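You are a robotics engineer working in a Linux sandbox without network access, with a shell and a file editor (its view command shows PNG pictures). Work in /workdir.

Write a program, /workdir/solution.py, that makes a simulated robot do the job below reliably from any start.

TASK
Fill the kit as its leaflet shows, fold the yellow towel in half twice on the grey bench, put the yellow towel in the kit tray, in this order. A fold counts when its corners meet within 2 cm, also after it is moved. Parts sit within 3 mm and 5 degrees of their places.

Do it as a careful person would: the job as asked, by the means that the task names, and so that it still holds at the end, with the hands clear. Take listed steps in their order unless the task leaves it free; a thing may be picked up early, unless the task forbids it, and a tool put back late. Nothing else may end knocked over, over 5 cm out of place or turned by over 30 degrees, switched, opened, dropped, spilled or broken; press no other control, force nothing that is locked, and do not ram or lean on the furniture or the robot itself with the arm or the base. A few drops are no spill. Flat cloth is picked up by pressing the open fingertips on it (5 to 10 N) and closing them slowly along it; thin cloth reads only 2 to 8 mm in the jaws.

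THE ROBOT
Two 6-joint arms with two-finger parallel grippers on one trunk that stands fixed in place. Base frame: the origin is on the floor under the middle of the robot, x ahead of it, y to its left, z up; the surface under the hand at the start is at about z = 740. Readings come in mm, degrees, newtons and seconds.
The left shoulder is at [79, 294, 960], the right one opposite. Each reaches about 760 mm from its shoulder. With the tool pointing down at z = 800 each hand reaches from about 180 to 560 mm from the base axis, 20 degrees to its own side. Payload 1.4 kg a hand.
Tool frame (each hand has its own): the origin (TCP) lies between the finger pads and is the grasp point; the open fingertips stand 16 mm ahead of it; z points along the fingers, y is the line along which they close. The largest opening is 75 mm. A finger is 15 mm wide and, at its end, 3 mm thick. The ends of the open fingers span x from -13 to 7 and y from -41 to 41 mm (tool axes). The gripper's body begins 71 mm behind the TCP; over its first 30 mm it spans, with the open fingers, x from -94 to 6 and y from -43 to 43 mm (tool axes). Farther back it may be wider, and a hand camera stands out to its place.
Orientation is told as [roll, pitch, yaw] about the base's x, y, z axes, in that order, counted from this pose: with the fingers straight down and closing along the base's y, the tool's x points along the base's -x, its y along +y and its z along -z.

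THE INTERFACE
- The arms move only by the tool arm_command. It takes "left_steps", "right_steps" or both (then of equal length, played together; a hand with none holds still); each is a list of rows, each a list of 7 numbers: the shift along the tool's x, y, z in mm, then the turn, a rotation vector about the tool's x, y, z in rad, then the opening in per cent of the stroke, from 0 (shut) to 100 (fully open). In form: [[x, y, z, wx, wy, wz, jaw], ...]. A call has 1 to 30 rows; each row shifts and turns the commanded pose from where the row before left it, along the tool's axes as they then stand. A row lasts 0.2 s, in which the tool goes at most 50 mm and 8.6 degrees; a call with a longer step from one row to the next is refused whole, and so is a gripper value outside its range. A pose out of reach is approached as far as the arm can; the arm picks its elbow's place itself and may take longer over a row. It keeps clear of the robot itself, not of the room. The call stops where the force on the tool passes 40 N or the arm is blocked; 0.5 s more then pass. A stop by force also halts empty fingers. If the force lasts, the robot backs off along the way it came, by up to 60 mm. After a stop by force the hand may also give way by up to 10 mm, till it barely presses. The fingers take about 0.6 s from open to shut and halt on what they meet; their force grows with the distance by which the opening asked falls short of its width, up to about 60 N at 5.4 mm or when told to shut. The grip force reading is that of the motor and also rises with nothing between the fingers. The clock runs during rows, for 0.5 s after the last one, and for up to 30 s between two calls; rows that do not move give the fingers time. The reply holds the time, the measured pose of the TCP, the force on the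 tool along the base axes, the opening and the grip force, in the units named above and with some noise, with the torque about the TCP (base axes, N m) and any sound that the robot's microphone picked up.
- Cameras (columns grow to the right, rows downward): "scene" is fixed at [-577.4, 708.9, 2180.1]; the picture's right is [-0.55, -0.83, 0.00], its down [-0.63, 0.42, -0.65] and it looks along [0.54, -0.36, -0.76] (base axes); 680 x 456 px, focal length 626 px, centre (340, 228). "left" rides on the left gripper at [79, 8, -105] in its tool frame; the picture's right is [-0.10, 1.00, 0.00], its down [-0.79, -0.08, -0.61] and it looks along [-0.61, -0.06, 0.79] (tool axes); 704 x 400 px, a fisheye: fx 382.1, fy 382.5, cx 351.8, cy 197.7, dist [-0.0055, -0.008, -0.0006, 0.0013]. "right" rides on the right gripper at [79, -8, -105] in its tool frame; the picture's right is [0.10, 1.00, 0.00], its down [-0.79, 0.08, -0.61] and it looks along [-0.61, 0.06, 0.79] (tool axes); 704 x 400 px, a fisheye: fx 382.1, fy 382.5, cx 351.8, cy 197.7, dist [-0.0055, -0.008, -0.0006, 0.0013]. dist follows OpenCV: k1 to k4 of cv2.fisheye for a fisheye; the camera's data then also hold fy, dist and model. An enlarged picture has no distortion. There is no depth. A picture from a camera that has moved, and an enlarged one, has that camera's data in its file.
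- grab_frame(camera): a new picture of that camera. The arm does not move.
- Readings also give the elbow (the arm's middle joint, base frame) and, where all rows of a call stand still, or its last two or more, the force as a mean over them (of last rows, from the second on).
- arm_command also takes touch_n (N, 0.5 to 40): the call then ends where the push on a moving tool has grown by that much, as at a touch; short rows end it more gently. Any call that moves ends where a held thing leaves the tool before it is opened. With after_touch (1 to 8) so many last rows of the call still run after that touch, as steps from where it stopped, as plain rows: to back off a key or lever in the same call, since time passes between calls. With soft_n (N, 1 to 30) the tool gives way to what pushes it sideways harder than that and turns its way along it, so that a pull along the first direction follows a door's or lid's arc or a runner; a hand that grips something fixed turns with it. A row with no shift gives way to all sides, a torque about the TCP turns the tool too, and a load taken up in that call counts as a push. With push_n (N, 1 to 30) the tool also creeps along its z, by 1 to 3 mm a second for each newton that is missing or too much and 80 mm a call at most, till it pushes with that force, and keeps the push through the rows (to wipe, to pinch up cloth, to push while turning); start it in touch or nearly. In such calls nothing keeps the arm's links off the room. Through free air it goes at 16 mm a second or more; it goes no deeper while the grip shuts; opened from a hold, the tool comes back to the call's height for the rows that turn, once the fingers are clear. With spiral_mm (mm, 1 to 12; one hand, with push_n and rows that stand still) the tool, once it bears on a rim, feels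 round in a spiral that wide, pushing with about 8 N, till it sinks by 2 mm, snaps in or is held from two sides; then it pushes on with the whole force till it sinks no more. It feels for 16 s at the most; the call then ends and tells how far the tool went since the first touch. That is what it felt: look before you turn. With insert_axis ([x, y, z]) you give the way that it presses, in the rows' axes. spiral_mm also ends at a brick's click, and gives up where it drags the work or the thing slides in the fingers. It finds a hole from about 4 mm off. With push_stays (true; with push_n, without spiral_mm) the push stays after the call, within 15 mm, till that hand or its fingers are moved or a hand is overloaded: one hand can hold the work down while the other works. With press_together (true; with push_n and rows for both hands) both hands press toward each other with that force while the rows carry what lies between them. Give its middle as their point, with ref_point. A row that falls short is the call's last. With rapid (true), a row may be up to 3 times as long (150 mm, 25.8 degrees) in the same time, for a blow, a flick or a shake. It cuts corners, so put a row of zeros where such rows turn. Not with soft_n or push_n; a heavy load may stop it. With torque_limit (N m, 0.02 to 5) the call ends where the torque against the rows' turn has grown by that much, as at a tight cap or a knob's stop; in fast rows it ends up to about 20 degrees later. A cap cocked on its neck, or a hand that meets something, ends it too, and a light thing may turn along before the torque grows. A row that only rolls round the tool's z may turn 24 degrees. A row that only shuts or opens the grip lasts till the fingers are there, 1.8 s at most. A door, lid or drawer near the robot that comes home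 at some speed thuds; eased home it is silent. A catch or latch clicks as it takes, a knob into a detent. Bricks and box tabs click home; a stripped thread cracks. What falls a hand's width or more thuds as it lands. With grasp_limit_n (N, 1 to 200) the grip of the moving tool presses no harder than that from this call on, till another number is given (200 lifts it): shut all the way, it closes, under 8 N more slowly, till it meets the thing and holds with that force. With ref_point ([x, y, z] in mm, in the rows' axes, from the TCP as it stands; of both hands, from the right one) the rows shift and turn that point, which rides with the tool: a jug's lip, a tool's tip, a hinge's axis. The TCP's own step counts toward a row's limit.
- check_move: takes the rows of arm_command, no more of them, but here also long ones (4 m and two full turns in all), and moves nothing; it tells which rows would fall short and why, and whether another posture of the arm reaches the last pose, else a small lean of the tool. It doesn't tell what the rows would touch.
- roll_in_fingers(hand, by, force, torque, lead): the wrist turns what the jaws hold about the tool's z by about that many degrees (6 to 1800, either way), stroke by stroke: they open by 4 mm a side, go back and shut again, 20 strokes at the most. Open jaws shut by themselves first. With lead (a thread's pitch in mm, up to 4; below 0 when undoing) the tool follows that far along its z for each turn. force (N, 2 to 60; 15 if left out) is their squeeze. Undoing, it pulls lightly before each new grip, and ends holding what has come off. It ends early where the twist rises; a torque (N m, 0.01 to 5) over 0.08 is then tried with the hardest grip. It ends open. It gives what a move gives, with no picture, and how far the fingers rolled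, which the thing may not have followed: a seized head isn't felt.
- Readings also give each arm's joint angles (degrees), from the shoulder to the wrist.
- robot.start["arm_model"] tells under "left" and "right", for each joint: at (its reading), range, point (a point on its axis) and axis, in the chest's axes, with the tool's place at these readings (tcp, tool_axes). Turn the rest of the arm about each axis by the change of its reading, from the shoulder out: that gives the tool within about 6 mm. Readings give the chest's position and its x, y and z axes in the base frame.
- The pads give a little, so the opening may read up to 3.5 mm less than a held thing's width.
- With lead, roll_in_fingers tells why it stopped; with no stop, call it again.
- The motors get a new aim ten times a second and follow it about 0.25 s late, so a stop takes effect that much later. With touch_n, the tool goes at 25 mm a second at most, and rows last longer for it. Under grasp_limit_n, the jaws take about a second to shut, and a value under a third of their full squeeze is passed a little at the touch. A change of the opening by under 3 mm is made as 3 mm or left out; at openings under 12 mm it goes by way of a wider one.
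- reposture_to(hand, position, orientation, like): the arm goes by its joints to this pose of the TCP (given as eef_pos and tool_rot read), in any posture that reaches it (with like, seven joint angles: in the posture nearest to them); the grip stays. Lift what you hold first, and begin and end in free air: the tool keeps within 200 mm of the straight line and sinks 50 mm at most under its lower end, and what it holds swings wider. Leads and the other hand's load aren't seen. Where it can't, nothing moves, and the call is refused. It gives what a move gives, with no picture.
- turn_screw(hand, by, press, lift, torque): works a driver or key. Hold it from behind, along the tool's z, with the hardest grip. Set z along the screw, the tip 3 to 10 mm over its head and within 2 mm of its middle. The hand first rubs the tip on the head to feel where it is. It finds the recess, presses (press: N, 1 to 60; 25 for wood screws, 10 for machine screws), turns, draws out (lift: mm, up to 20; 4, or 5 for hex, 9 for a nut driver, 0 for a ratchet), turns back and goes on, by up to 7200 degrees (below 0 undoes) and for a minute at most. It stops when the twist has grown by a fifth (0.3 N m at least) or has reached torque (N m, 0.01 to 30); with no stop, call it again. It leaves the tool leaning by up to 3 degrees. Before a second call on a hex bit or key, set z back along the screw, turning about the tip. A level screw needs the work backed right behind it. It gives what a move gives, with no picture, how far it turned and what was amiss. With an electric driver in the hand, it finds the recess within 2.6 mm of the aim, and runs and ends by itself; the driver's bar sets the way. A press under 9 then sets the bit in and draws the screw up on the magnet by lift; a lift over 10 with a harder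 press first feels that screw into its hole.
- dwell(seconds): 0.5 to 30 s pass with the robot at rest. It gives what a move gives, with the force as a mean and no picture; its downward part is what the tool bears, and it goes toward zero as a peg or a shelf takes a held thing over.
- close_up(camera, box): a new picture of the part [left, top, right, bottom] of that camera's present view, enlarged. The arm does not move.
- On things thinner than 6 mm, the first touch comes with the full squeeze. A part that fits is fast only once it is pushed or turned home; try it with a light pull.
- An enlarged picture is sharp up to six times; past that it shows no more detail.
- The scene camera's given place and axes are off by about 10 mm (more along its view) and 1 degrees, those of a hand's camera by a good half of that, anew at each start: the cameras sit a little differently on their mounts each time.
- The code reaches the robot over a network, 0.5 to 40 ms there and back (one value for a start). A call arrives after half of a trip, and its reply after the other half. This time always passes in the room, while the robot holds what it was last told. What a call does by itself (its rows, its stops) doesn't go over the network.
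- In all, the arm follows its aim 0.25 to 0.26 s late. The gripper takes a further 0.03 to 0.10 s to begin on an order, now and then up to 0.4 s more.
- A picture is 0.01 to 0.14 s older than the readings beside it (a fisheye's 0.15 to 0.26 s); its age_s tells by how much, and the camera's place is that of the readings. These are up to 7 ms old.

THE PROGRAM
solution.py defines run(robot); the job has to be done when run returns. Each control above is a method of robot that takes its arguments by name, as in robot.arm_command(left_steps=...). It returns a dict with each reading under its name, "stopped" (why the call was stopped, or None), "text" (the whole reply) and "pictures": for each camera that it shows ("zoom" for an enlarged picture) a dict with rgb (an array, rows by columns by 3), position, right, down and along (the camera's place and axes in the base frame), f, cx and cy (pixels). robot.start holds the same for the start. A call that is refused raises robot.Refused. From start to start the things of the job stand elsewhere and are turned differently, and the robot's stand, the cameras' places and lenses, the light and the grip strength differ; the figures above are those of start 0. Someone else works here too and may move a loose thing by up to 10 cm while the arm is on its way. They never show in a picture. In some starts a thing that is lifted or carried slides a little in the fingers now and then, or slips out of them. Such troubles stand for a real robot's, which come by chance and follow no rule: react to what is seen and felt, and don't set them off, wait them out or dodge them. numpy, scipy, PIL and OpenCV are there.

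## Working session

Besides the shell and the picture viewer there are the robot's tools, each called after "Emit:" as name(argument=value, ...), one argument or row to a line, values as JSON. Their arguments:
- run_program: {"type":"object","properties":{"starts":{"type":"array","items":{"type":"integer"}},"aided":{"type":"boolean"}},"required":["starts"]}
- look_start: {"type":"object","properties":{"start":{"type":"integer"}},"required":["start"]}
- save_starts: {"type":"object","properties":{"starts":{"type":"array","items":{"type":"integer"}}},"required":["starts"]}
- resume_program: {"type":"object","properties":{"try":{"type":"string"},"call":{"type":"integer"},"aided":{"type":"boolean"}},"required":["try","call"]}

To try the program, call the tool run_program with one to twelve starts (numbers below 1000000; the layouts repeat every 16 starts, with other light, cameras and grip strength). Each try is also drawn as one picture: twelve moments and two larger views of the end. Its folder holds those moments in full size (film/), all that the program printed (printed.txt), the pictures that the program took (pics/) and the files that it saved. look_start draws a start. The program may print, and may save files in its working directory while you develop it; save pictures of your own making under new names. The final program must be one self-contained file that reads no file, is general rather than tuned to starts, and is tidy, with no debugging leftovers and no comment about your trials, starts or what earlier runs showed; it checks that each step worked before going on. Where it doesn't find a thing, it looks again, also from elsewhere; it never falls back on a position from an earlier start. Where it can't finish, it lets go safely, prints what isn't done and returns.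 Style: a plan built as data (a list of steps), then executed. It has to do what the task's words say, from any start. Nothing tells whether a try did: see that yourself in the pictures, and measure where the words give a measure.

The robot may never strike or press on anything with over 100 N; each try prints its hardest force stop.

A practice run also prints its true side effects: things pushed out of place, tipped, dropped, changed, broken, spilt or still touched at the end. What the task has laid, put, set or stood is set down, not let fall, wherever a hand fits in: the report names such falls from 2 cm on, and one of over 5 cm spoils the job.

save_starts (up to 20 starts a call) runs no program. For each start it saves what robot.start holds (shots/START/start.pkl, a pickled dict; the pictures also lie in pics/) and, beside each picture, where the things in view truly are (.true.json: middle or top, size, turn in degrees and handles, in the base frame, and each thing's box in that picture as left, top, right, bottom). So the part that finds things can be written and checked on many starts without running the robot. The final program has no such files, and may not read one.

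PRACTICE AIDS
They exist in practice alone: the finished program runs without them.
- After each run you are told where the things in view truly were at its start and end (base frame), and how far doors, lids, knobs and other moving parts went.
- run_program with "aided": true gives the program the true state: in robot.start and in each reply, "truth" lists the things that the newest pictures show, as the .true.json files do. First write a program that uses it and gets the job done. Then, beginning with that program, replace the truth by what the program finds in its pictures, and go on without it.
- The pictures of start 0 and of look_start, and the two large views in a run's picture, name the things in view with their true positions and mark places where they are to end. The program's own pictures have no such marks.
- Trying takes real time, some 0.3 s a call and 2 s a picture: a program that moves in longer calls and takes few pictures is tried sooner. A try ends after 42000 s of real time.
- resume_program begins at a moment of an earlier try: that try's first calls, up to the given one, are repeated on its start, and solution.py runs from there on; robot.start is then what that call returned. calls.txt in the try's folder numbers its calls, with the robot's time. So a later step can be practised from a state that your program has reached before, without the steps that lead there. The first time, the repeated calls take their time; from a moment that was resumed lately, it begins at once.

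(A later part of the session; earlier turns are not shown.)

```bash
cd /workdir && wc -l src/* && cat src/a_base.py
```

```text
   495 src/a_base.py
   158 src/b_tray.py
   215 src/c_cell.py
   281 src/d_parts.py
    81 src/e_leaflet.py
   301 src/f_kit.py
   162 src/g_towel.py
   272 src/h_cloth.py
   218 src/i_fold.py
    83 src/j_plan.py
  2266 total
"""Fill the printing kit, fold the yellow towel twice and lay it in the kit tray.

Lengths are in mm. Places are given in the bench frame: its origin lies on the bench under the
middle of the tray as first found, x points to the tray's empty bay, y to the left and z up.
"""
import copy
import itertools
import re
from collections import Counter
from dataclasses import dataclass
from typing import Callable

import cv2
import numpy as np
from scipy import ndimage
from scipy.optimize import least_squares, linear_sum_assignment
from scipy.spatial.transform import Rotation

HANDS = ("left", "right")
BENCH_HEIGHT = 740.0
STROKE = 75.0
FINGERTIP = 16.0
LONGEST_ROW = (49.0, 8.4)
UP = np.array([0.0, 0.0, 1.0])
FINGERS_DOWN = np.diag([-1.0, 1.0, -1.0])


class Failure(Exception):
    """A step that could not be done."""


# ---------------------------------------------------------------- geometry

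def turn(vector):
    return Rotation.from_rotvec(vector).as_matrix()


def turn_vector(matrix):
    return Rotation.from_matrix(matrix).as_rotvec()


def yawed(degrees):
    return turn(np.radians(degrees) * UP)


def pose(position, axes=np.eye(3)):
    result = np.zeros(np.broadcast_shapes(np.shape(position)[:-1], axes.shape[:-2]) + (4, 4))
    result[..., :3, :3], result[..., :3, 3], result[..., 3, 3] = axes, position, 1
    return result


def twist(values):
    """The pose made of a shift and a rotation vector in degrees."""
    return pose(values[:3], turn(np.radians(values[3:])))


def inverse(frame):
    return np.linalg.inv(frame)


def apply(frame, points):
    return np.asarray(points, float) @ frame[:3, :3].T + frame[:3, 3]


def apply_each(frames, points):
    return points @ np.swapaxes(frames[..., :3, :3], -1, -2) + frames[..., None, :3, 3]


def shifted(frame, shift):
    return pose(shift) @ frame


def at_height(frame, z):
    return shifted(frame, (z - frame[2, 3]) * UP)


def blend(first, second, share):
    axes = first[:3, :3] @ turn(share * turn_vector(first[:3, :3].T @ second[:3, :3]))
    return pose(first[:3, 3] + share * (second[:3, 3] - first[:3, 3]), axes)


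def gap(first, second):
    """Distance and angle (degrees) between two poses."""
    step = inverse(first) @ second
    return length(step[:3, 3]), np.degrees(length(turn_vector(step[:3, :3])))


def length(vector):
    return np.linalg.norm(vector, axis=-1)


def unit(vector):
    return vector / (length(vector)[..., None] + 1e-12)


def outside(*excesses):
    """Distance from a box, given how far a point lies beyond each pair of its faces."""
    excess = np.stack(np.broadcast_arrays(*excesses), -1)
    return length(np.maximum(excess, 0)) + np.minimum(excess.max(-1), 0)


def left_of(vector):
    return np.stack([-vector[..., 1], vector[..., 0]], -1)


def heading(vector):
    return np.degrees(np.arctan2(vector[..., 1], vector[..., 0]))


def toward(degrees):
    return np.stack([np.cos(np.radians(degrees)), np.sin(np.radians(degrees))], -1)


def wrapped(degrees, period=360):
    return (degrees + period / 2) % period - period / 2


def raised(xy, z=0.0):
    xy = np.asarray(xy, float)[..., :2]
    return np.concatenate([xy, np.full(xy.shape[:-1] + (1,), z)], -1)


def levelled(frame):
    """The frame as it would stand upright on the bench."""
    return pose(raised(frame[:3, 3]), yawed(heading(frame[:3, 0])))


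def grid(low, high, step):
    xs, ys = (np.arange(a, b + step / 2, step) for a, b in zip(low, high))
    return np.stack(np.meshgrid(xs, ys, indexing="ij"), -1)


def hand_axes(yaw, lean=0.0, roll=0.0):
    """Fingers down, closing across `yaw`; they lean toward `yaw` and roll toward its left."""
    angles = np.stack(np.broadcast_arrays(yaw, roll, np.negative(lean)), -1)
    return Rotation.from_euler("ZXY", angles, degrees=True).as_matrix() @ FINGERS_DOWN


# ---------------------------------------------------------------- cameras

def sample(image, pixels):
    pixels = np.asarray(pixels, np.float32)
    rows = pixels.reshape(-1, 1, 2) if pixels.ndim == 2 else pixels
    values = cv2.remap(image, rows[..., 0], rows[..., 1], cv2.INTER_LINEAR)
    return values[:, 0] if pixels.ndim == 2 else values


def gripper_hulls(opening, back=58):
    """Corner points of both fingers and of their rail, in the tool frame."""
    inner = opening / 2
    finger = np.array([[7, inner, 16], [7, inner + 3, 16], [-13, inner, 16], [-13, inner + 3, 16],
                       [7, inner, -52], [7, inner + 28, -52], [-back, inner, -52], [-back, inner + 28, -52]])
    half = max(inner + 28, 45)
    rail = np.array(list(itertools.product((7, -94), np.linspace(-half, half, 5), (-56, -100))))
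    return [finger, finger * [1, -1, 1], rail]


class View:
    """A picture with its lens and its camera's pose."""

    def __init__(self, picture, frame=None):
        axes = np.array([picture["right"], picture["down"], picture["along"]]).T
        self.read_frame = pose(picture["position"], turn(turn_vector(axes)))
        self.frame = self.read_frame if frame is None else frame
        self.rgb = np.asarray(picture["rgb"], np.uint8)
        self.size = np.array(self.rgb.shape[1::-1])
        self.focal = np.array([picture["f"], picture.get("fy", picture["f"])])
        self.centre = np.array([picture["cx"], picture["cy"]]) - 0.5
        self.fisheye = np.r_[picture["dist"][::-1], 1] if picture.get("model") == "fisheye" else None
        self.clear = np.ones(self.rgb.shape[:2], np.float32)

    @property
    def eye(self):
        return self.frame[:3, 3]

    def pixels(self, local):
        """Pixels of points given in the camera's own axes."""
        if self.fisheye is None:
            return local[..., :2] / np.maximum(local[..., 2:], 1.0) * self.focal + self.centre
        angle = np.arctan2(length(local[..., :2]), local[..., 2])[..., None]
        return unit(local[..., :2]) * angle * np.polyval(self.fisheye, angle ** 2) * self.focal + self.centre

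    def project(self, points):
        return self.pixels(apply(inverse(self.frame), points))

    def rays(self, pixels):
        flat = (np.asarray(pixels, float) - self.centre) / self.focal
        radius = length(flat)[..., None]
        angle = np.arctan(radius)
        for _ in range(0 if self.fisheye is None else 6):
            angle = radius / np.polyval(self.fisheye, angle ** 2)
        return np.concatenate([unit(flat) * np.sin(angle), np.cos(angle)], -1) @ self.frame[:3, :3].T

    def onto(self, pixels, z):
        rays = self.rays(pixels)
        return self.eye + rays * (z - self.eye[2]) / np.minimum(rays[..., 2:], -1e-3)

    def hide(self, points, margin):
        """Mark the outline of these points as hidden."""
        hull = cv2.convexHull(np.clip(self.project(points), -9000, 9000).astype(np.int32))
        cv2.fillConvexPoly(self.clear, hull, 0)
        cv2.polylines(self.clear, [hull], True, 0, max(1, int(2 * margin)))

    def colours(self, points):
        """The colour seen at each point, and whether the point is in plain view."""
        pixels = self.project(points)
        return sample(self.rgb, pixels), sample(self.clear, pixels) > 0.99


# ---------------------------------------------------------------- arms

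class Arm:
    """Kinematics of one arm, with the errors of its readings as learnt from its camera.

    Angles are those of the six moving joints in radians, counted from a straight, level arm.
    """

    JOINTS = [0, 1, 3, 4, 5, 6]
    # Expected size of the errors: stand (mm, degrees), joints 2 to 6, camera mount, sag.
    ERROR_SIZE = np.array([60, 60, 4, 0.5, 0.5, 10, 0.5, 0.7, 3, 3, 3, 6, 6, 6, 0.5, 0.5, 0.5,
                           0.4, 0.4, 0.4, 0.3])
    USUAL_SAG = np.array([0.4, -0.2, 0.9, 0.4])
    STIFFNESS = np.array([80, 80, 80, 10, 10, 10]) * 1000.0
    FRICTION = np.radians([0.15, 0.4, 0.35, 0.28, 0.1, 0.2])
    # Balls (tool frame x, y, z, radius) that the robot keeps off its own body.
    GUARD = np.array([[x, side * y, z, radius] for side in (-1, 1) for x, y, z, radius in (
        (-9, 3, 4, 32), (-80, 27, -65, 27), (-5, 35, -58, 21), (-94, 18, -97, 8),
        (91, 9, -127, 12), (-45, 0, -168, 35))])
    # Radii of the same balls, of the wrist's two motors and of the arm behind them, that the two arms keep apart.
    BALL_RADII = np.array([15, 9, 9, 12, 17, 43] * 2 + [42, 53] + [40] * 4 + [55] * 3)

    def __init__(self, hand, start):
        model = start["arm_model"][hand]
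        chest = np.array(start["chest position"])
        points = np.array(model["point"])[self.JOINTS] + chest
        tool = pose(model["tcp"] + chest, turn(turn_vector(np.array(model["tool_axes"]).T)))
        wrist = points[5] + tool[:3, 2] * ((points[4] - points[5]) @ tool[:3, 2])
        self.hand = hand
        self.pivot = raised(points[0], points[1][2])
        self.links = length(np.diff([self.pivot, *points[1:4], wrist], axis=0))
        self.wrist = apply(inverse(tool), wrist)
        mirrored = -np.sign(model["axis"][0][2])
        travel = np.radians(np.array(model["range"]).T - model["at"])[:, self.JOINTS]
        self.limits = self.inverse_kinematics(tool) + np.sort(travel * [mirrored, 1, 1, 1, mirrored, mirrored], 0)
        self.lens = View(start["pictures"][hand])
        self.jaw = STROKE
        self.note(start)
        self.forget_command()
        self.read_mount = inverse(self.read_tool) @ self.lens.read_frame
        self.rough_stand = pose(-BENCH_HEIGHT * UP)
        self.set_errors(np.zeros(len(self.ERROR_SIZE)))
        self.calibrated = False

    def note(self, reply):
        if self.hand + "_eef_pos" in reply:
            axes = Rotation.from_euler("xyz", reply[self.hand + "_tool_rot"], degrees=True).as_matrix()
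            self.read_tool = pose(reply[self.hand + "_eef_pos"], axes @ FINGERS_DOWN)
            self.width, self.squeeze = reply[self.hand + "_width"], reply[self.hand + "_grip_force"]

    def forget_command(self):
        self.command, self.lead = self.read_tool, np.zeros(6)

    def rows_through(self, tools, openings):
        """Command rows through these poses, one each; every joint is led by as much as friction holds it back."""
        commands, last = [self.command], self.inverse_kinematics(self.command) - self.lead
        for angles in self.allowed(self.angles_for(np.array(tools))):
            self.lead, last = np.clip(self.lead + 4 * (angles - last), -self.FRICTION, self.FRICTION), angles
            command = self.forward_kinematics(angles + self.lead)
            commands.append(blend(commands[-1], command, 1 / max(1, *np.divide(gap(commands[-1], command), LONGEST_ROW))))
        self.command = commands[-1]
        steps = inverse(commands[:-1]) @ commands[1:]
        jaws = np.broadcast_to(openings, len(tools)) * 100 / STROKE
        rows = np.c_[steps[:, :3, 3], turn_vector(steps[:, :3, :3]), np.clip(jaws, 0, 100)]
        return np.where(abs(rows) < 1e-8, 0, rows)

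    def set_errors(self, errors):
        self.errors = errors
        self.stand = self.rough_stand @ pose(self.pivot) @ twist(errors[:6]) @ pose(-self.pivot)
        self.offsets = np.radians(np.r_[0, errors[6:11]])
        self.mount = self.read_mount @ twist(errors[11:17])
        self.sag = np.radians(self.USUAL_SAG + errors[17:])

    def inverse_kinematics(self, tool):
        wrist = tool[..., :3, :3] @ self.wrist + tool[..., :3, 3] - self.pivot
        azimuth = np.arctan2(wrist[..., 1], wrist[..., 0])
        axes = turn(-azimuth[..., None] * UP) @ tool[..., :3, :3] @ FINGERS_DOWN
        pitch = np.arctan2(axes[..., 0, 2], axes[..., 2, 2]) + np.pi / 2
        offset, upper, fore, hand = self.links
        out = length(wrist[..., :2]) - offset - hand * np.cos(pitch)
        down = -wrist[..., 2] - hand * np.sin(pitch)
        elbow = np.arccos(np.clip((out ** 2 + down ** 2 - upper ** 2 - fore ** 2) / (2 * upper * fore), -1, 1))
        shoulder = np.arctan2(down, out) - np.arctan2(fore * np.sin(elbow), upper + fore * np.cos(elbow))
        return np.stack([-azimuth, shoulder, elbow, pitch - shoulder - elbow,
                         -np.arcsin(np.clip(axes[..., 1, 2], -1, 1)),
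                         np.arctan2(axes[..., 1, 0], axes[..., 1, 1])], -1)

    def forward_kinematics(self, angles):
        slopes = np.cumsum(angles[..., 1:4], -1)
        out, down = self.links[0] + np.cos(slopes) @ self.links[1:], np.sin(slopes) @ self.links[1:]
        wrist = np.stack([out * np.cos(angles[..., 0]), -out * np.sin(angles[..., 0]), -down], -1)
        hand = Rotation.from_euler("YXZ", np.concatenate([slopes[..., 2:] - np.pi / 2, angles[..., 4:]], -1))
        axes = turn(-angles[..., :1] * UP) @ hand.as_matrix() @ FINGERS_DOWN
        return pose(self.pivot + wrist - axes @ self.wrist, axes)

    def deviation(self, angles):
        """True joint angles less the read ones."""
        levers = np.cos(np.cumsum(angles[..., 1:4], -1))
        side, pitch = angles[..., 4], angles[..., 1:4].sum(-1)
        loads = np.stack([levers @ [1, 0.7, 0.3] - 1, levers[..., 1:] @ [1, 0.4] - 1,
                          levers[..., 2] * (0.4 + 0.6 * np.cos(side)), -np.sin(side) * np.sin(pitch)], -1)
        result = np.zeros_like(angles) + self.offsets
        result[..., 1:5] += self.sag * loads
        return result

    def true_pose(self, read_tool):
        angles = self.inverse_kinematics(read_tool)
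        return self.stand @ self.forward_kinematics(angles + self.deviation(angles))

    def angles_for(self, tool):
        """The joint readings at which the tool truly has this pose."""
        angles = self.inverse_kinematics(inverse(self.stand) @ tool)
        return angles - self.deviation(angles - self.deviation(angles))

    def allowed(self, angles):
        """The nearest angles that keep off the joints' ends and off a stretched elbow."""
        return np.clip(angles, self.limits[0] + np.radians([1, 1, 22, 1, 1, 1]), self.limits[1] - np.radians(1))

    def slack(self, tool):
        """Degrees left to the nearest joint limit or to a stretched elbow; negative out of reach."""
        angles = self.angles_for(np.asarray(tool))
        room = np.minimum(angles - self.limits[0], self.limits[1] - angles).min(-1)
        return np.degrees(np.minimum(room, angles[..., 2] - np.radians(16)))

    def body_room(self, tool):
        """Distance of the hand from the robot's own platform, shoulders and mast."""
        x, y, z = np.moveaxis(apply_each(inverse(self.stand) @ tool, self.GUARD[:, :3]), -1, 0)
        platform = outside(x - 158, abs(y) - 432, abs(z - 828) - 33)
        shoulders = outside(np.hypot(x - 60, abs(y) - 300) - 55, abs(z - 920) - 60)
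        return (np.min([platform, shoulders, np.hypot(x, y) - 60], 0) - self.GUARD[:, 3]).min(-1)

    def balls(self, tools):
        """The middles of the balls that cover the hand and the arm, for each tool pose."""
        angles = self.angles_for(tools)
        slopes = np.cumsum(angles[:, 1:4], -1)
        slopes = np.c_[slopes, slopes[:, 2] - np.pi / 2]
        stations = np.subtract.outer([4, 2.15, 1.8, 1.6, 1.4, 1.2, 1, 0.75, 0.5], np.arange(4))
        links = (np.r_[self.links[1:], 64] * np.clip(stations, 0, 1)).T
        out, down = self.links[0] + np.cos(slopes) @ links, np.sin(slopes) @ links
        forearm = np.stack([out * np.cos(angles[:, :1]), -out * np.sin(angles[:, :1]), -down], -1)
        return np.concatenate([apply_each(tools, self.GUARD[:, :3]), apply(self.stand, self.pivot + forearm)], 1)

    def preloaded(self, tool, force):
        """The pose to aim at so that the fingertips, held at `tool`, exert this force."""
        angles = self.angles_for(tool)
        tips = self.true_pose(self.forward_kinematics(angles + 1e-4 * np.eye(7, 6))) @ [0, 0, FINGERTIP, 1]
        torques = (tips[:6, :3] - tips[6, :3]) @ force / 1e-4
        return self.true_pose(self.forward_kinematics(angles + torques / self.STIFFNESS))

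    @property
    def tool(self):
        return self.true_pose(self.read_tool)

    @property
    def aim(self):
        """Where the tool was last sent."""
        return self.true_pose(self.forward_kinematics(self.inverse_kinematics(self.command) - self.lead))

    @property
    def shoulder(self):
        return apply(self.stand, self.pivot)

    def bearing(self, point):
        return heading(np.asarray(point)[..., :2] - self.shoulder[:2])

    def outline(self, opening):
        """Points on the outside of the hand and its camera, in the tool frame."""
        camera = self.mount[:3, 3] + np.array(list(itertools.product((-18, 22), (-20, 20), (-24, 8))))
        wrist = self.wrist + np.array(list(itertools.product((-55, 55), (-55, 55), (0,))))
        return np.vstack(gripper_hulls(opening) + [camera, wrist])

    def joint_path(self, tools):
        """Poses a row apart that lead through these poses with the joints turning evenly."""
        corners = self.allowed(self.angles_for(np.array(tools)))
        angles = np.vstack([np.linspace(*ends, 200) for ends in zip(corners, corners[1:])])
        fine = self.true_pose(self.forward_kinematics(angles))
        steps = inverse(fine[:-1]) @ fine[1:]
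        effort = np.cumsum(np.maximum(length(steps[:, :3, 3]) / 38, length(turn_vector(steps[:, :3, :3])) / 0.11))
        return fine[1:][np.searchsorted(effort, np.linspace(0, effort[-1], int(effort[-1]) + 2)[1:])]

    def calibrate(self, sightings):
        """Fit the errors to pairs of read and true camera poses; returns each pair's misfit."""
        read, true = (np.array(frames) for frames in zip(*sightings))
        if len(sightings) == 1:
            self.rough_stand = levelled(true[0]) @ inverse(levelled(read[0])) @ pose(-BENCH_HEIGHT * UP)
        ahead = pose([0, 0, 220])

        def misfits(errors):
            self.set_errors(errors)
            off = inverse(true @ ahead) @ self.true_pose(read @ inverse(self.read_mount)) @ self.mount @ ahead
            return np.c_[off[:, :3, 3] / 0.5, np.degrees(turn_vector(off[:, :3, :3])) / 0.15]

        def residuals(errors):
            return np.r_[misfits(errors).ravel(), errors / self.ERROR_SIZE]

        best = least_squares(residuals, self.errors, x_scale=self.ERROR_SIZE, method="lm", ftol=1e-4)
        return np.sqrt(np.mean(misfits(best.x) ** 2, 1))


def arms_apart(first, second):
    """The room between two arms, each given with its tool poses, for every pair of poses."""
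    ones, others = (arm.balls(tools) for arm, tools in (first, second))
    distances = length(ones[:, None, :, None] - others[:, None])
    return (distances - np.add.outer(Arm.BALL_RADII, Arm.BALL_RADII)).min((2, 3))


class Rig:
    """Moves the arms and takes pictures, all in the bench frame."""

    def __init__(self, robot):
        self.robot = robot
        self.left, self.right = self.arms = [Arm(hand, robot.start) for hand in HANDS]

    def other(self, arm):
        return self.right if arm is self.left else self.left

    def call(self, control, **arguments):
        reply = getattr(self.robot, control)(**arguments)
        for arm in self.arms:
            arm.note(reply)
        return reply

    def play(self, rows, **options):
        """Send rows for one or both arms; returns why they were stopped, if they were."""
        steps = {arm.hand + "_steps": values.tolist() for arm, values in rows.items()}
        reply = self.call("arm_command", **steps, **options)
        for arm, values in rows.items():
            arm.jaw = values[-1, 6] * STROKE / 100
            if reply["stopped"] or f"{arm.hand} hand out of reach" in reply["text"]:
                arm.forget_command()
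        return reply["stopped"]

    def follow(self, paths, openings=None, **options):
        """Take each arm through its poses, a row each; cloth that brushes off the fingers does not end the move."""
        done, count = 0, max(map(len, paths.values()))
        jaws = openings or {arm: [arm.jaw] * count for arm in paths}
        while done < count:
            part = slice(done, done + 30)
            stopped = self.play({arm: arm.rows_through(paths[arm][part], jaws[arm][part]) for arm in paths}, **options)
            loss = re.search(r"row (\d+).*left the tool", stopped or "")
            if stopped and not loss:
                return
            done += max(int(loss[1]) - 1, 1) if loss else 30

    def move(self, paths, step=39.0, rest=0, **options):
        """Take each arm in straight lines through its poses, the arms keeping time."""
        corners = {arm: [arm.aim, *path] for arm, path in paths.items()}
        fine = {arm: [] for arm in paths}
        for k in range(max(map(len, paths.values()))):
            spans = np.array([gap(*path[k:k + 2]) for path in corners.values()])
            count = max(1, int(np.ceil((spans / [step, 6.5]).max())))
            for arm, path in corners.items():
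                fine[arm] += [blend(*path[k:k + 2], (i + 1) / count) for i in range(count)]
        self.follow({arm: path + path[-1:] * rest for arm, path in fine.items()}, **options)

    def settle(self, goals, tolerance=1.5, tries=3):
        """Make up for what friction leaves undone."""
        for _ in range(tries):
            misses = {arm: (goal - arm.tool)[:3, 3] for arm, goal in goals.items()}
            SETTLE.append(round(float(max(map(length, misses.values()))), 1))
            if max(map(length, misses.values())) <= tolerance:
                return
            self.move({arm: [shifted(arm.aim, 0.7 * miss)] for arm, miss in misses.items()}, step=3, rest=1)

    def set_jaws(self, openings, **options):
        self.play({arm: np.array([[0] * 6 + [100 * openings[arm] / STROKE]] * 2) for arm in openings}, **options)

    def bear_down(self, arms, newtons):
        """Press on what the hands touch with this force."""
        self.move({arm: [arm.preloaded(arm.tool, -newtons * UP)] for arm in arms}, step=6, rest=1)

    def look(self, arm, at=None):
        """A picture from the hand's camera, enlarged round the points `at` if given."""
        if at is None:
            picture = self.call("grab_frame", camera=arm.hand)["pictures"][arm.hand]
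        else:
            pixels = arm.lens.pixels(apply(inverse(arm.tool @ arm.mount), at))
            low = np.clip(pixels.min(0), 0, arm.lens.size - 40)
            high = np.clip(pixels.max(0), low + 40, arm.lens.size)
            box = [int(value) for value in (*low, *high)]
            picture = self.call("close_up", camera=arm.hand, box=box)["pictures"]["zoom"]
        view = View(picture)
        view.frame = arm.tool @ arm.mount @ inverse(arm.read_tool @ arm.read_mount) @ view.read_frame
        for hull in gripper_hulls(arm.width):
            view.hide(apply(arm.tool, hull), view.focal[0] * (0.02 if arm.calibrated else 0.06))
        return view
```

```bash
cd /workdir && cat src/g_towel.py
```

```text
# ---------------------------------------------------------------- seeing the towel

TOWEL_SIDES = (315.0, 335.0)
TOWEL_SIDE = np.mean(TOWEL_SIDES)
CELL = 2.0


@dataclass
class Corner:
    """A corner of an outline: its tip, where its two sides would meet, their angle and the heading that halves it."""

    tip: np.ndarray
    apex: np.ndarray
    angle: float
    inward: float

    @property
    def bluntness(self):
        return float((self.tip - self.apex) @ toward(self.inward))

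    @property
    def doubt(self):
        """How unlike one of the towel's own corners it is."""
        return abs(self.angle - 88) / (15 if self.angle > 88 else 30) + max(self.bluntness - 6, 0) / 5


class Shape:
    """The towel's outline on the bench: points a cell apart, running anticlockwise, and its share of the open towel's area."""

    def __init__(self, mask, origin, trailing, convex):
        self.trailing = trailing
        contours = cv2.findContours(np.uint8(mask), cv2.RETR_EXTERNAL, cv2.CHAIN_APPROX_NONE)[0]
        contour = max(contours, key=cv2.contourArea)
        contour = cv2.convexHull(contour, clockwise=True) if convex else contour
        points = origin + CELL * contour[:, 0, ::-1]
        run = np.cumsum(length(points - np.roll(points, 1, 0)))
        points = [np.interp(np.arange(0, run[-1], CELL), run, axis, period=run[-1]) for axis in points.T]
        self.points = ndimage.gaussian_filter1d(points, 1.2, mode="wrap").T
        self.share = cv2.contourArea(contour) * (CELL / TOWEL_SIDE) ** 2

    def depth(self, points):
        """How far inside the outline each point lies."""
        return np.array([cv2.pointPolygonTest(np.float32(self.points), point, True) for point in points.tolist()])

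    def chords(self, inset):
        """Pairs of places along the trailing rim, those first that span the longest straight piece of it.

        Cloth that has hung and been trailed ends in its own hems on that side, never in a crease.
        """
        places = grid(self.points.min(0), self.points.max(0), 3).reshape(-1, 2)
        places, chords = places[self.depth(places) > inset], []
        for outward, slack in itertools.product(self.trailing + np.arange(-76, 77, 4), (8, 20, 40, 70) if len(places) else ()):
            rim = places[places @ toward(outward) > (places @ toward(outward)).max() - slack]
            ends = rim[np.argmax(rim @ toward(outward + np.array([-65, 65])).T, 0)]
            span, depths = length(ends[1] - ends[0]), self.depth(np.linspace(*ends, 20)) - inset
            if span > 105:
                chords.append((min(span, 840 - 2 * span) - 2.5 * depths.max() + depths.min(), ends))
        return [ends for _, ends in sorted(chords, key=lambda chord: -chord[0])]

    def corners(self):
        def chord(first, last):
            return unit(np.roll(self.points, -last, 0) - np.roll(self.points, -first, 0))

        bend = wrapped(heading(chord(0, 14)) - heading(chord(-14, 0)))
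        corners = []
        for k in np.flatnonzero((bend > 28) & (bend == ndimage.maximum_filter1d(bend, 31, mode="wrap"))):
            near, before, after = np.roll(self.points, 12 - k, 0)[:25], chord(-28, -12)[k], chord(12, 28)[k]
            angle = 180 - wrapped(heading(after) - heading(before))
            inward = heading(after) + angle / 2
            apex = near[0] + before * np.linalg.lstsq(np.c_[before, after], near[-1] - near[0], rcond=0.1)[0][0]
            corners.append(Corner(near[np.argmin(near @ toward(inward))], apex, angle, inward))
        return corners

    def quadrangle(self):
        """The corners of the outline's rectangle, anticlockwise from the right end of the crease."""
        frame, size, _ = self.rectangle()
        apexes = apply(frame, raised(size / 2 * [[-1, -1], [1, -1], [1, 1], [-1, 1]]))[:, :2]
        return [Corner(self.points[np.argmin(length(self.points - apex))], apex, 90, heading(frame[:3, 0]) + 45 + 90 * k)
                for k, apex in enumerate(apexes)]

    def rectangle(self):
        """The rectangle along the outline's sides: its frame, its size and how far the outline strays from it."""
        middle, size, yaw = cv2.minAreaRect(np.float32(self.points))

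        def strays(values):
            x, y, _ = apply(inverse(pose(raised(values[:2]), yawed(values[2]))), raised(self.points)).T
            return outside(abs(x) - values[3] / 2, abs(y) - values[4] / 2)

        usual = self.trailing + wrapped(yaw - self.trailing, 90)
        size = size[::-1] if round((yaw - usual) / 90) % 2 else size
        best = least_squares(strays, [*middle, usual, *size], loss="cauchy", f_scale=2.0).x
        return pose(raised(best[:2]), yawed(best[2])), best[3:], abs(strays(best)).max()


def local_mean(values, mask, spread):
    weights = cv2.GaussianBlur(np.float32(mask), (0, 0), spread / CELL)
    return cv2.GaussianBlur(np.float32(values * mask), (0, 0), spread / CELL) / (weights + 1e-9)


def towel_cells(work, view, cells, steepness):
    """Which cells of the bench this picture shows, and which of them the towel covers."""
    for order, frame in known_frames(work, None).items():
        view.hide(body_points(order.kind, frame, 3), 2)
    for arm in work.arms:
        for hull in gripper_hulls(arm.width) + [arm.outline(0)[-12:-4]]:
            if apply(inverse(view.frame) @ arm.tool, hull)[:, 2].min() > 40:
                view.hide(apply(arm.tool, hull), 6)
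        for middle in arm.balls(arm.tool[None])[0, -7:]:
            if apply(inverse(view.frame), middle)[2] > 70:
                view.hide(middle + 55 * np.r_[view.frame[:3, :2].T, -view.frame[:3, :2].T], 6)
    pixels, picture = view.project(cells), balanced(work, view)
    colours = sample(picture, pixels)
    seen = (sample(view.clear, pixels) > 0.99) & (unit(view.eye - cells)[..., 2] > steepness)
    seen &= work.leaflet_room(cells) > 4
    view.hide(tray_box(work.tray), 3)
    on_bench = seen & (sample(view.clear, pixels) > 0.99)
    saturation = length(chroma(colours)) * seen
    dyed = on_bench & (saturation > 0.55 * np.median(np.r_[saturation[on_bench & (saturation > 0.33)], 0.6]))
    dyed = cv2.morphologyEx(np.uint8(dyed), cv2.MORPH_OPEN, np.ones((3, 3))) > 0
    away = ndimage.distance_transform_edt(~dyed) * CELL
    red, green, blue = np.moveaxis(colours, -1, 0)
    white = np.zeros_like(dyed)
    for channel, brightest in zip((green, blue), picture.max((0, 1))[1:]):
        bench = local_mean(channel, on_bench & (away > 12), 20)
        white |= on_bench & (away < 22) & (channel > np.clip((bench + brightest) / 2, 1.06 * bench, 1.22 * bench))
    # The tray's wood is yellowish too, but pale where it is lit.
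    yellowness = np.maximum(green - blue, red - green) * seen
    in_tray = ~on_bench & (yellowness > 0.62 * np.median(np.r_[yellowness[yellowness > 0.5], [0.8] * 500]))
    return seen, dyed | white | in_tray


def see_towel(work, level=2.0, convex=False):
    """Look at the towel from above, first where it is expected, till all its outline is seen."""
    cells = raised(grid(*BENCH + [[4], [-4]], CELL), level)
    unknown = (work.leaflet_room(cells) > 12) & (parts_room(work, cells, None) > 40)
    mask, votes = np.zeros(cells.shape[:2], bool), np.zeros(cells.shape[:2])
    wanted = work.towel_area
    for _ in range(10):
        wanted = wanted[work.random.permutation(len(wanted))[:80]]
        arm = min(work.arms, key=lambda arm: length(wanted.mean(0) + [0, 200, 0] - arm.shoulder))
        work.park(work.other(arm))
        if not work.face(arm, wanted, border=14, within=650, steepness=0.72).any() and mask.any():
            break
        work.tag = 'towel'
        seen, cloth = towel_cells(work, work.look(arm), cells, 0.55)
        votes, unknown = votes + 2 * cloth - seen, unknown & ~seen
        mask = ndimage.binary_fill_holes(ndimage.binary_closing(votes > 0, iterations=2))
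        labels, _ = ndimage.label(ndimage.binary_opening(mask, iterations=2))
        sizes = np.bincount(labels.ravel(), minlength=2)[1:] * CELL ** 2
        mask = (labels == np.argmax(sizes) + 1) & (sizes.max() > 2500)
        away = ndimage.distance_transform_edt(~mask) * CELL * mask.any()
        if (unknown & ~mask & (away < 7)).sum() < 10:
            break
        wanted = cells[unknown & (away < 70)]
    if not mask.any():
        raise Failure("the towel is nowhere to be seen")
    work.towel = Shape(mask, cells[0, 0, :2], work.towel_trailing, convex)
    work.towel_area = cells[(away > 10) & (away < 20)]
    VIEWS[-1].update(shape=work.towel.points)
    show(work)
```

```bash
cd /workdir && cat src/h_cloth.py
```

```text
# ---------------------------------------------------------------- handling cloth

PINCH_FORCE, PINCH_SPAN, PINCH_INSET = 7.0, 58.0, 36.0
# Turns of a hand about the axes of a hanger, those that disturb the cloth least coming first.
NUDGE_COST = np.array([1, 0.3, 1.3])
NUDGES = np.array(sorted(itertools.product(range(-72, 73, 8), repeat=3), key=lambda angles: length(NUDGE_COST * angles)))
IMPOSSIBLE = 1000


def tip_pose(place, axes):
    """The hand's pose with the lowest edge of its fingertips at this place."""
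    drop = np.minimum(axes[..., 2, 0] * 7, axes[..., 2, 0] * -13)
    return pose(place - FINGERTIP * axes[..., 2] - drop[..., None] * UP, axes)


def hand_room(work, arm, tools, opening=20.0):
    """How freely the hand can take each pose; negative where it cannot."""
    room = np.minimum(arm.slack(tools) - 2, arm.body_room(tools) - 8)
    shape = hand_points(arm, opening)
    points, margin = apply_each(tools[room > 0], shape), np.where(shape[:, 2] > -20, -10, 8)
    rooms = [points[..., 2] - margin, work.leaflet_room(points) - 10, work.tray_room(points) - margin / 2,
             parts_room(work, points, None) - 4]
    room[room > 0] = np.minimum(room[room > 0], np.min(rooms, (0, 2), initial=10))
    return room


def cheapest(choices):
    """Given each hand's poses with their costs: the best set in which the arms keep apart, and its cost."""
    picks = {arm: np.argsort(costs)[:90] for arm, (_, costs) in choices.items()}
    tools, costs = ([choices[arm][column][pick] for arm, pick in picks.items()] for column in (0, 1))
    total = costs[0]
    if len(choices) == 2:
        total = np.add.outer(*costs) + crowding(arms_apart(*zip(choices, tools)) / 3 - 7)
    best = np.unravel_index(np.argmin(total), total.shape)
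    return {arm: poses[k] for arm, poses, k in zip(choices, tools, best)}, total[best]


def crowding(room):
    """The cost of having so little room."""
    return 5 * np.maximum(5 - room, 0) + IMPOSSIBLE * (room <= 0)


def eased(work, tools, bar=np.eye(4)):
    """The poses nearest to these that the hands can take with their fingertips in the same places."""
    for count, enough in ((1, 15), (300, IMPOSSIBLE), (len(NUDGES), np.inf)):
        turns = bar[:3, :3] @ turn(np.radians(NUDGES[:count])) @ bar[:3, :3].T
        choices = {}
        for arm, tool in tools.items():
            poses = pose(apply(tool, FINGERTIP * UP), turns @ tool[:3, :3]) @ pose(-FINGERTIP * UP)
            choices[arm] = poses, length(NUDGES[:count] * NUDGE_COST) + crowding(hand_room(work, arm, poses))
        best, cost = cheapest(choices)
        if cost < enough:
            break
    return best


def pinches(work, arm, place, axes, yaws, tilt=0.0):
    """Poses with their costs for a pinch along one of the headings `axes`, the middle one for choice.

    The hand faces roughly one of the `yaws`; `tilt` lowers the finger at the back.
    """
    axis, yaw, lean = (values.ravel() for values in np.meshgrid(axes, yaws, np.arange(-30, 55, 3)))
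    tilts = turn(np.radians(tilt) * raised(toward(axis - 90)))
    tools = tip_pose(place, tilts @ hand_axes(axis + 90 * np.sign(wrapped(yaw - axis)), lean))
    room = np.minimum(hand_room(work, arm, tools, 55), arm.slack(shifted(tools, 40 * UP)))
    return tools, abs(lean) + 1.7 * abs(axis - np.mean(axes)) + 12 * abs(arm.angles_for(tools)[:, 5]) + crowding(room)


def plan_pinch(work, places, axes, yaws, play=0, hands=None):
    """The best hands and poses for pinches at one or two places on the bench, or None."""
    places, slews = raised(places), np.arange(-play, play + 1, 10)
    places[:, 2] = TRAY_FLOOR * (work.tray_room(places + UP) < 0)
    teams = [arms for arms in itertools.permutations(hands or work.arms, len(places))
             if (places[0] - places[-1]) @ (arms[0].shoulder - arms[-1].shoulder) >= 0]
    plans = [cheapest({arm: pinches(work, arm, place, axis + slews, yaw)
                       for arm, place, axis, yaw in zip(arms, places, axes, yaws)}) for arms in teams]
    tools, cost = min(plans, key=lambda plan: plan[1])
    return tools if cost < IMPOSSIBLE else None


def holds(arm):
    return arm.squeeze > 1.2 and arm.width > 1.5


def hover(work, tools, openings):
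    """Bring the open hands over these poses, each from its own side."""
    for arm in work.arms:
        if arm not in tools:
            work.park(arm)
    above = eased(work, {arm: work.outward(arm, shifted(tools[arm], 85 * UP), 120 * (len(tools) - 1)) for arm in tools})
    for arm, opening in zip(tools, np.broadcast_to(openings, len(tools))):
        arm.jaw = opening
    for arm in sorted(above, key=work.is_parked):
        work.reach(arm, above[arm], 120)
    work.move({arm: [shifted(tool, 55 * UP)] for arm, tool in tools.items()}, step=20, rest=1)


def pinch(work, tools, openings=PINCH_SPAN, anchor=None):
    """Press the open fingertips on the cloth and gather it into a ridge; a hand that misses tries again, opened wider."""
    hover(work, tools, openings)
    for _ in range(3):
        work.move({arm: [shifted(tool, 12 * UP)] for arm, tool in tools.items()}, step=20, rest=1)
        work.move({arm: [shifted(tool, UP)] for arm, tool in tools.items()}, step=6)
        work.bear_down(tools, PINCH_FORCE)
        if anchor is not None:
            ways = {arm: unit(raised(arm.tool[:3, 1]) * (arm.tool[:3, 1] @ (anchor - arm.tool[:3, 3]))) for arm in tools}
            work.move({arm: [arm.preloaded(arm.tool, PINCH_FORCE * (0.3 * way - UP))] for arm, way in ways.items()}, step=6)
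        o = [(a.hand[0], round(a.jaw), round(a.tool[2, 1] * 57, 1)) for a in tools]
        work_jaws(work, tools, 0, anchor)
        log('pinch', *[(*d, round(a.tool[2, 1] * 57, 1), a.width) for d, a in zip(o, tools)])
        wads = {arm: 0 for arm in tools if arm.width > 7}
        if wads:
            work.set_jaws(wads, grasp_limit_n=35)
            log('wad', *[a.width for a in wads])
        tools = {arm: tool for arm, tool in tools.items() if not holds(arm)}
        if not tools:
            return
        full(work, *tools)
        work.move({arm: [shifted(tool, 25 * UP)] for arm, tool in tools.items()}, step=12)
        work.set_jaws({arm: STROKE for arm in tools})
    raise Failure("the fingers did not catch the cloth")


def work_jaws(work, arms, opening, anchor=None):
    """Take the jaws slowly to this opening; the finger nearer to the point `anchor` stays in its place."""
    count, paths, openings = int(max(abs(arm.jaw - opening) for arm in arms) / 4.4) + 1, {}, {}
    for arm in arms:
        way = arm.aim[:3, 1] * [1, 1, abs(arm.aim[2, 1]) > 0.4]
        way *= 0 if anchor is None else np.sign(way @ (anchor - arm.aim[:3, 3]))
        openings[arm] = [*np.linspace(arm.jaw, opening, count)[1:], opening, opening]
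        paths[arm] = [shifted(arm.aim, (arm.jaw - jaw) / 2 * way) for jaw in openings[arm]]
    work.follow(paths, openings, grasp_limit_n=9)


def take_crease(work):
    """Raise the folded towel's crease with the left hand, so that the right can take all layers by their faces."""
    (left, right), (frame, size, _) = work.arms, work.towel.rectangle()
    crease, axis, inward = frame @ pose([-size[0] / 2, 0, 0]), heading(frame[:3, 0]), frame[:3, 0]
    tools, cost = cheapest({left: pinches(work, left, apply(crease, [42, 50, 45]), axis, (axis - 90, axis + 90), 2),
                            right: pinches(work, right, apply(crease, [42, -2, 33]), axis, axis - 90, 50)})
    log('crease', cost, [(a.hand, round(heading(-t[:3, 0])), round(-t[2, 0] * 57)) for a, t in tools.items()])
    if cost >= IMPOSSIBLE:
        raise Failure("the folded towel cannot be reached")
    bite = {left: shifted(tools[left], -22 * inward - 45 * UP)}
    pinch(work, bite, 64, frame[:3, 3])
    work.move({left: [tools[left]]}, step=8)
    right.jaw = 56
    work.reach(right, shifted(tools[right], 50 * UP - 70 * inward), 80)
    work.move({right: [shifted(tools[right], 3 * UP - 45 * inward)]}, step=10, rest=1)
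    work.move({right: [shifted(tools[right], 2 * UP)]}, step=8, rest=1)
    work_jaws(work, [right], 0)
    say(work, 'taken')
    work.set_jaws({left: 30})
    work.move({left: [shifted(left.tool, 60 * UP), work.outward(left, shifted(left.tool, 90 * UP), 100)]}, step=15)
    work.park(left)
    say(work, 'alone')
    full(work, right)
    if not holds(right):
        raise Failure("the fingers did not catch the folded towel")
    return Hanger(work, [right], axis)


class Hanger:
    """The hands that hold the cloth, moved as one rigid bar.

    The bar's frame lies midway between the fingertips, with y along the bar; the cloth trails along x.
    """

    def __init__(self, work, arms, trailing):
        tips = [apply(arm.tool, FINGERTIP * UP) for arm in arms]
        if len(tips) == 2:
            trailing += wrapped(heading(tips[0] - tips[1]) + 90 - trailing, 180)
        self.work = work
        self.frame = pose(raised(np.mean(tips, 0)), yawed(trailing))
        self.hands = {arm: inverse(at_height(self.frame, tip[2])) @ arm.tool for arm, tip in zip(arms, tips)}
        self.sides = {arm: np.sign(round(apply(hand, FINGERTIP * UP)[1])) for arm, hand in self.hands.items()}

    @property
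    def place(self):
        return self.frame[:2, 3]

    @property
    def loaded(self):
        return all(map(holds, self.hands))

    def go(self, frames, step=25.0, rest=0):
        """Carry the bar through these frames."""
        spans = [(*ends, int(max(np.divide(gap(*ends), (170, 35)))) + 1) for ends in zip([self.frame, *frames], frames)]
        frames = [blend(first, second, (k + 1) / count) for first, second, count in spans for k in range(count)]
        stations = [eased(self.work, {arm: frame @ hand for arm, hand in self.hands.items()}, frame) for frame in frames]
        self.work.move({arm: [tools[arm] for tools in stations] for arm in self.hands}, step, rest)
        self.frame = frames[-1]
        if max(gap(arm.tool, tool)[0] for arm, tool in stations[-1].items()) > 35:
            raise Failure("the hands did not get where they were sent")

    def widen(self, distance):
        self.hands = {arm: shifted(hand, [0, self.sides[arm] * distance / 2, 0]) for arm, hand in self.hands.items()}

    def tighten(self):
        """Draw the hands apart till the cloth holds them back; returns how far apart they are then."""
        for _ in range(10):
            self.widen(24)
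            self.go([self.frame], 6, 1)
            asked, span = (length(np.subtract(*(apply(tool, FINGERTIP * UP) for tool in tools)))
                           for tools in (self.hands.values(), [arm.tool for arm in self.hands]))
            if asked - span > 11 or not self.loaded:
                break
        log('taut', asked, span)
        self.widen(span - asked - 3)
        return span

    def trail(self, end, stations, step):
        """Trail the cloth onto the bench toward the frame `end`; a station is a distance from it, a height and a tilt."""
        frames = [end @ twist([x, 0, z, 0, -tilt, 0]) for x, z, tilt in stations]
        self.go(frames[:1], 22, 4)
        say(self.work, 'hung')
        self.go(frames[1:], step, 1)
        say(self.work, 'laid')
        self.work.expect_towel(end, [-50, -180], [stations[0][1] + 20, 180])

    def withdraw(self):
        """Rise from the cloth and feel that none of it has stayed between the fingers."""
        self.widen(90)
        self.go([at_height(levelled(self.frame), 110)])
        self.work.set_jaws({arm: 0 for arm in self.hands}, grasp_limit_n=200)
        say(self.work, 'free')
        if any(map(holds, self.hands)):
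            raise Failure("the cloth clings to the fingers")

    def lay_out(self, end, hang, run):
        """Lay out cloth that hangs that far down over the distance `run`, and smooth out the pinched ridges."""
        beyond = end @ pose([-30, 0, 0])
        tools = {arm: beyond @ hand for arm, hand in self.hands.items()}
        tools, cost = cheapest({arm: pinches(self.work, arm, raised(apply(tool, FINGERTIP * UP)),
                                             heading(tool[:3, 1]) + np.arange(-60, 61, 10), heading(tool[:3, 1]) - 90)
                                for arm, tool in tools.items()})
        log('release', round(cost), told(tools))
        self.hands = {arm: inverse(beyond) @ tool for arm, tool in tools.items()}
        stations = [(run, hang + 30), (run - 30, hang - 10), (0.78 * hang, 0.75 * hang), (0.45 * hang, 0.45 * hang), (-8, 34)]
        self.trail(end, [(min(x, run), z, 0) for x, z in stations], 25)
        self.go([end @ pose([-6, 0, 18]), end @ pose(3 * UP)], 7)
        self.work.bear_down(self.hands, 4)
        work_jaws(self.work, self.hands, STROKE, apply(end, [hang, 0, 0]))
        say(self.work, 'open')
        self.go([end @ pose(45 * UP)], 12)
        self.withdraw()

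    def double(self, end, hang, run, clearance):
        """Lift cloth by its middle till its halves hang together, and draw it down flat over the distance `run`.

        The ends brush the bench for a long way first, so that no corner is tucked under.
        """
        self.go([at_height(self.frame, z) for z in (60, hang + clearance + 12)], 15)
        self.trail(end, [(run, hang + clearance, 0), (run - 25, hang + clearance / 2 - 6, 0), (hang + 5, hang - 22, 5),
                         (0.75 * hang, 0.67 * hang, 12), (0.55 * hang, 0.42 * hang, 22), (42, 26, 35), (0, 9, 40)], 15)
        self.work.set_jaws({arm: 18 for arm in self.hands})
        self.go([end @ twist([-35, 0, 35, 0, -40, 0])], 12)
        self.withdraw()


def pat(work, corner, sweep=False):
    """Press a corner of the cloth flat; with `sweep`, first brush it outward in case it has turned over."""
    way = toward(corner.inward)
    tools = plan_pinch(work, [corner.apex + 18 * way], [corner.inward], [corner.inward + np.array([-90, 90])], 80)
    if tools:
        stations = [(48, 40), (48, 7), (26, 9), (8, 14), (-2, 8), (-4, 3)] if sweep else [(0, 25), (0, 4)]
        hover(work, tools, 0)
        work.move({arm: [shifted(tool, raised(x * way, z)) for x, z in stations] for arm, tool in tools.items()}, 7, 1)
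        work.bear_down(tools, 4)
        work.move({arm: [shifted(tool, 60 * UP)] for arm, tool in tools.items()}, step=12)
```

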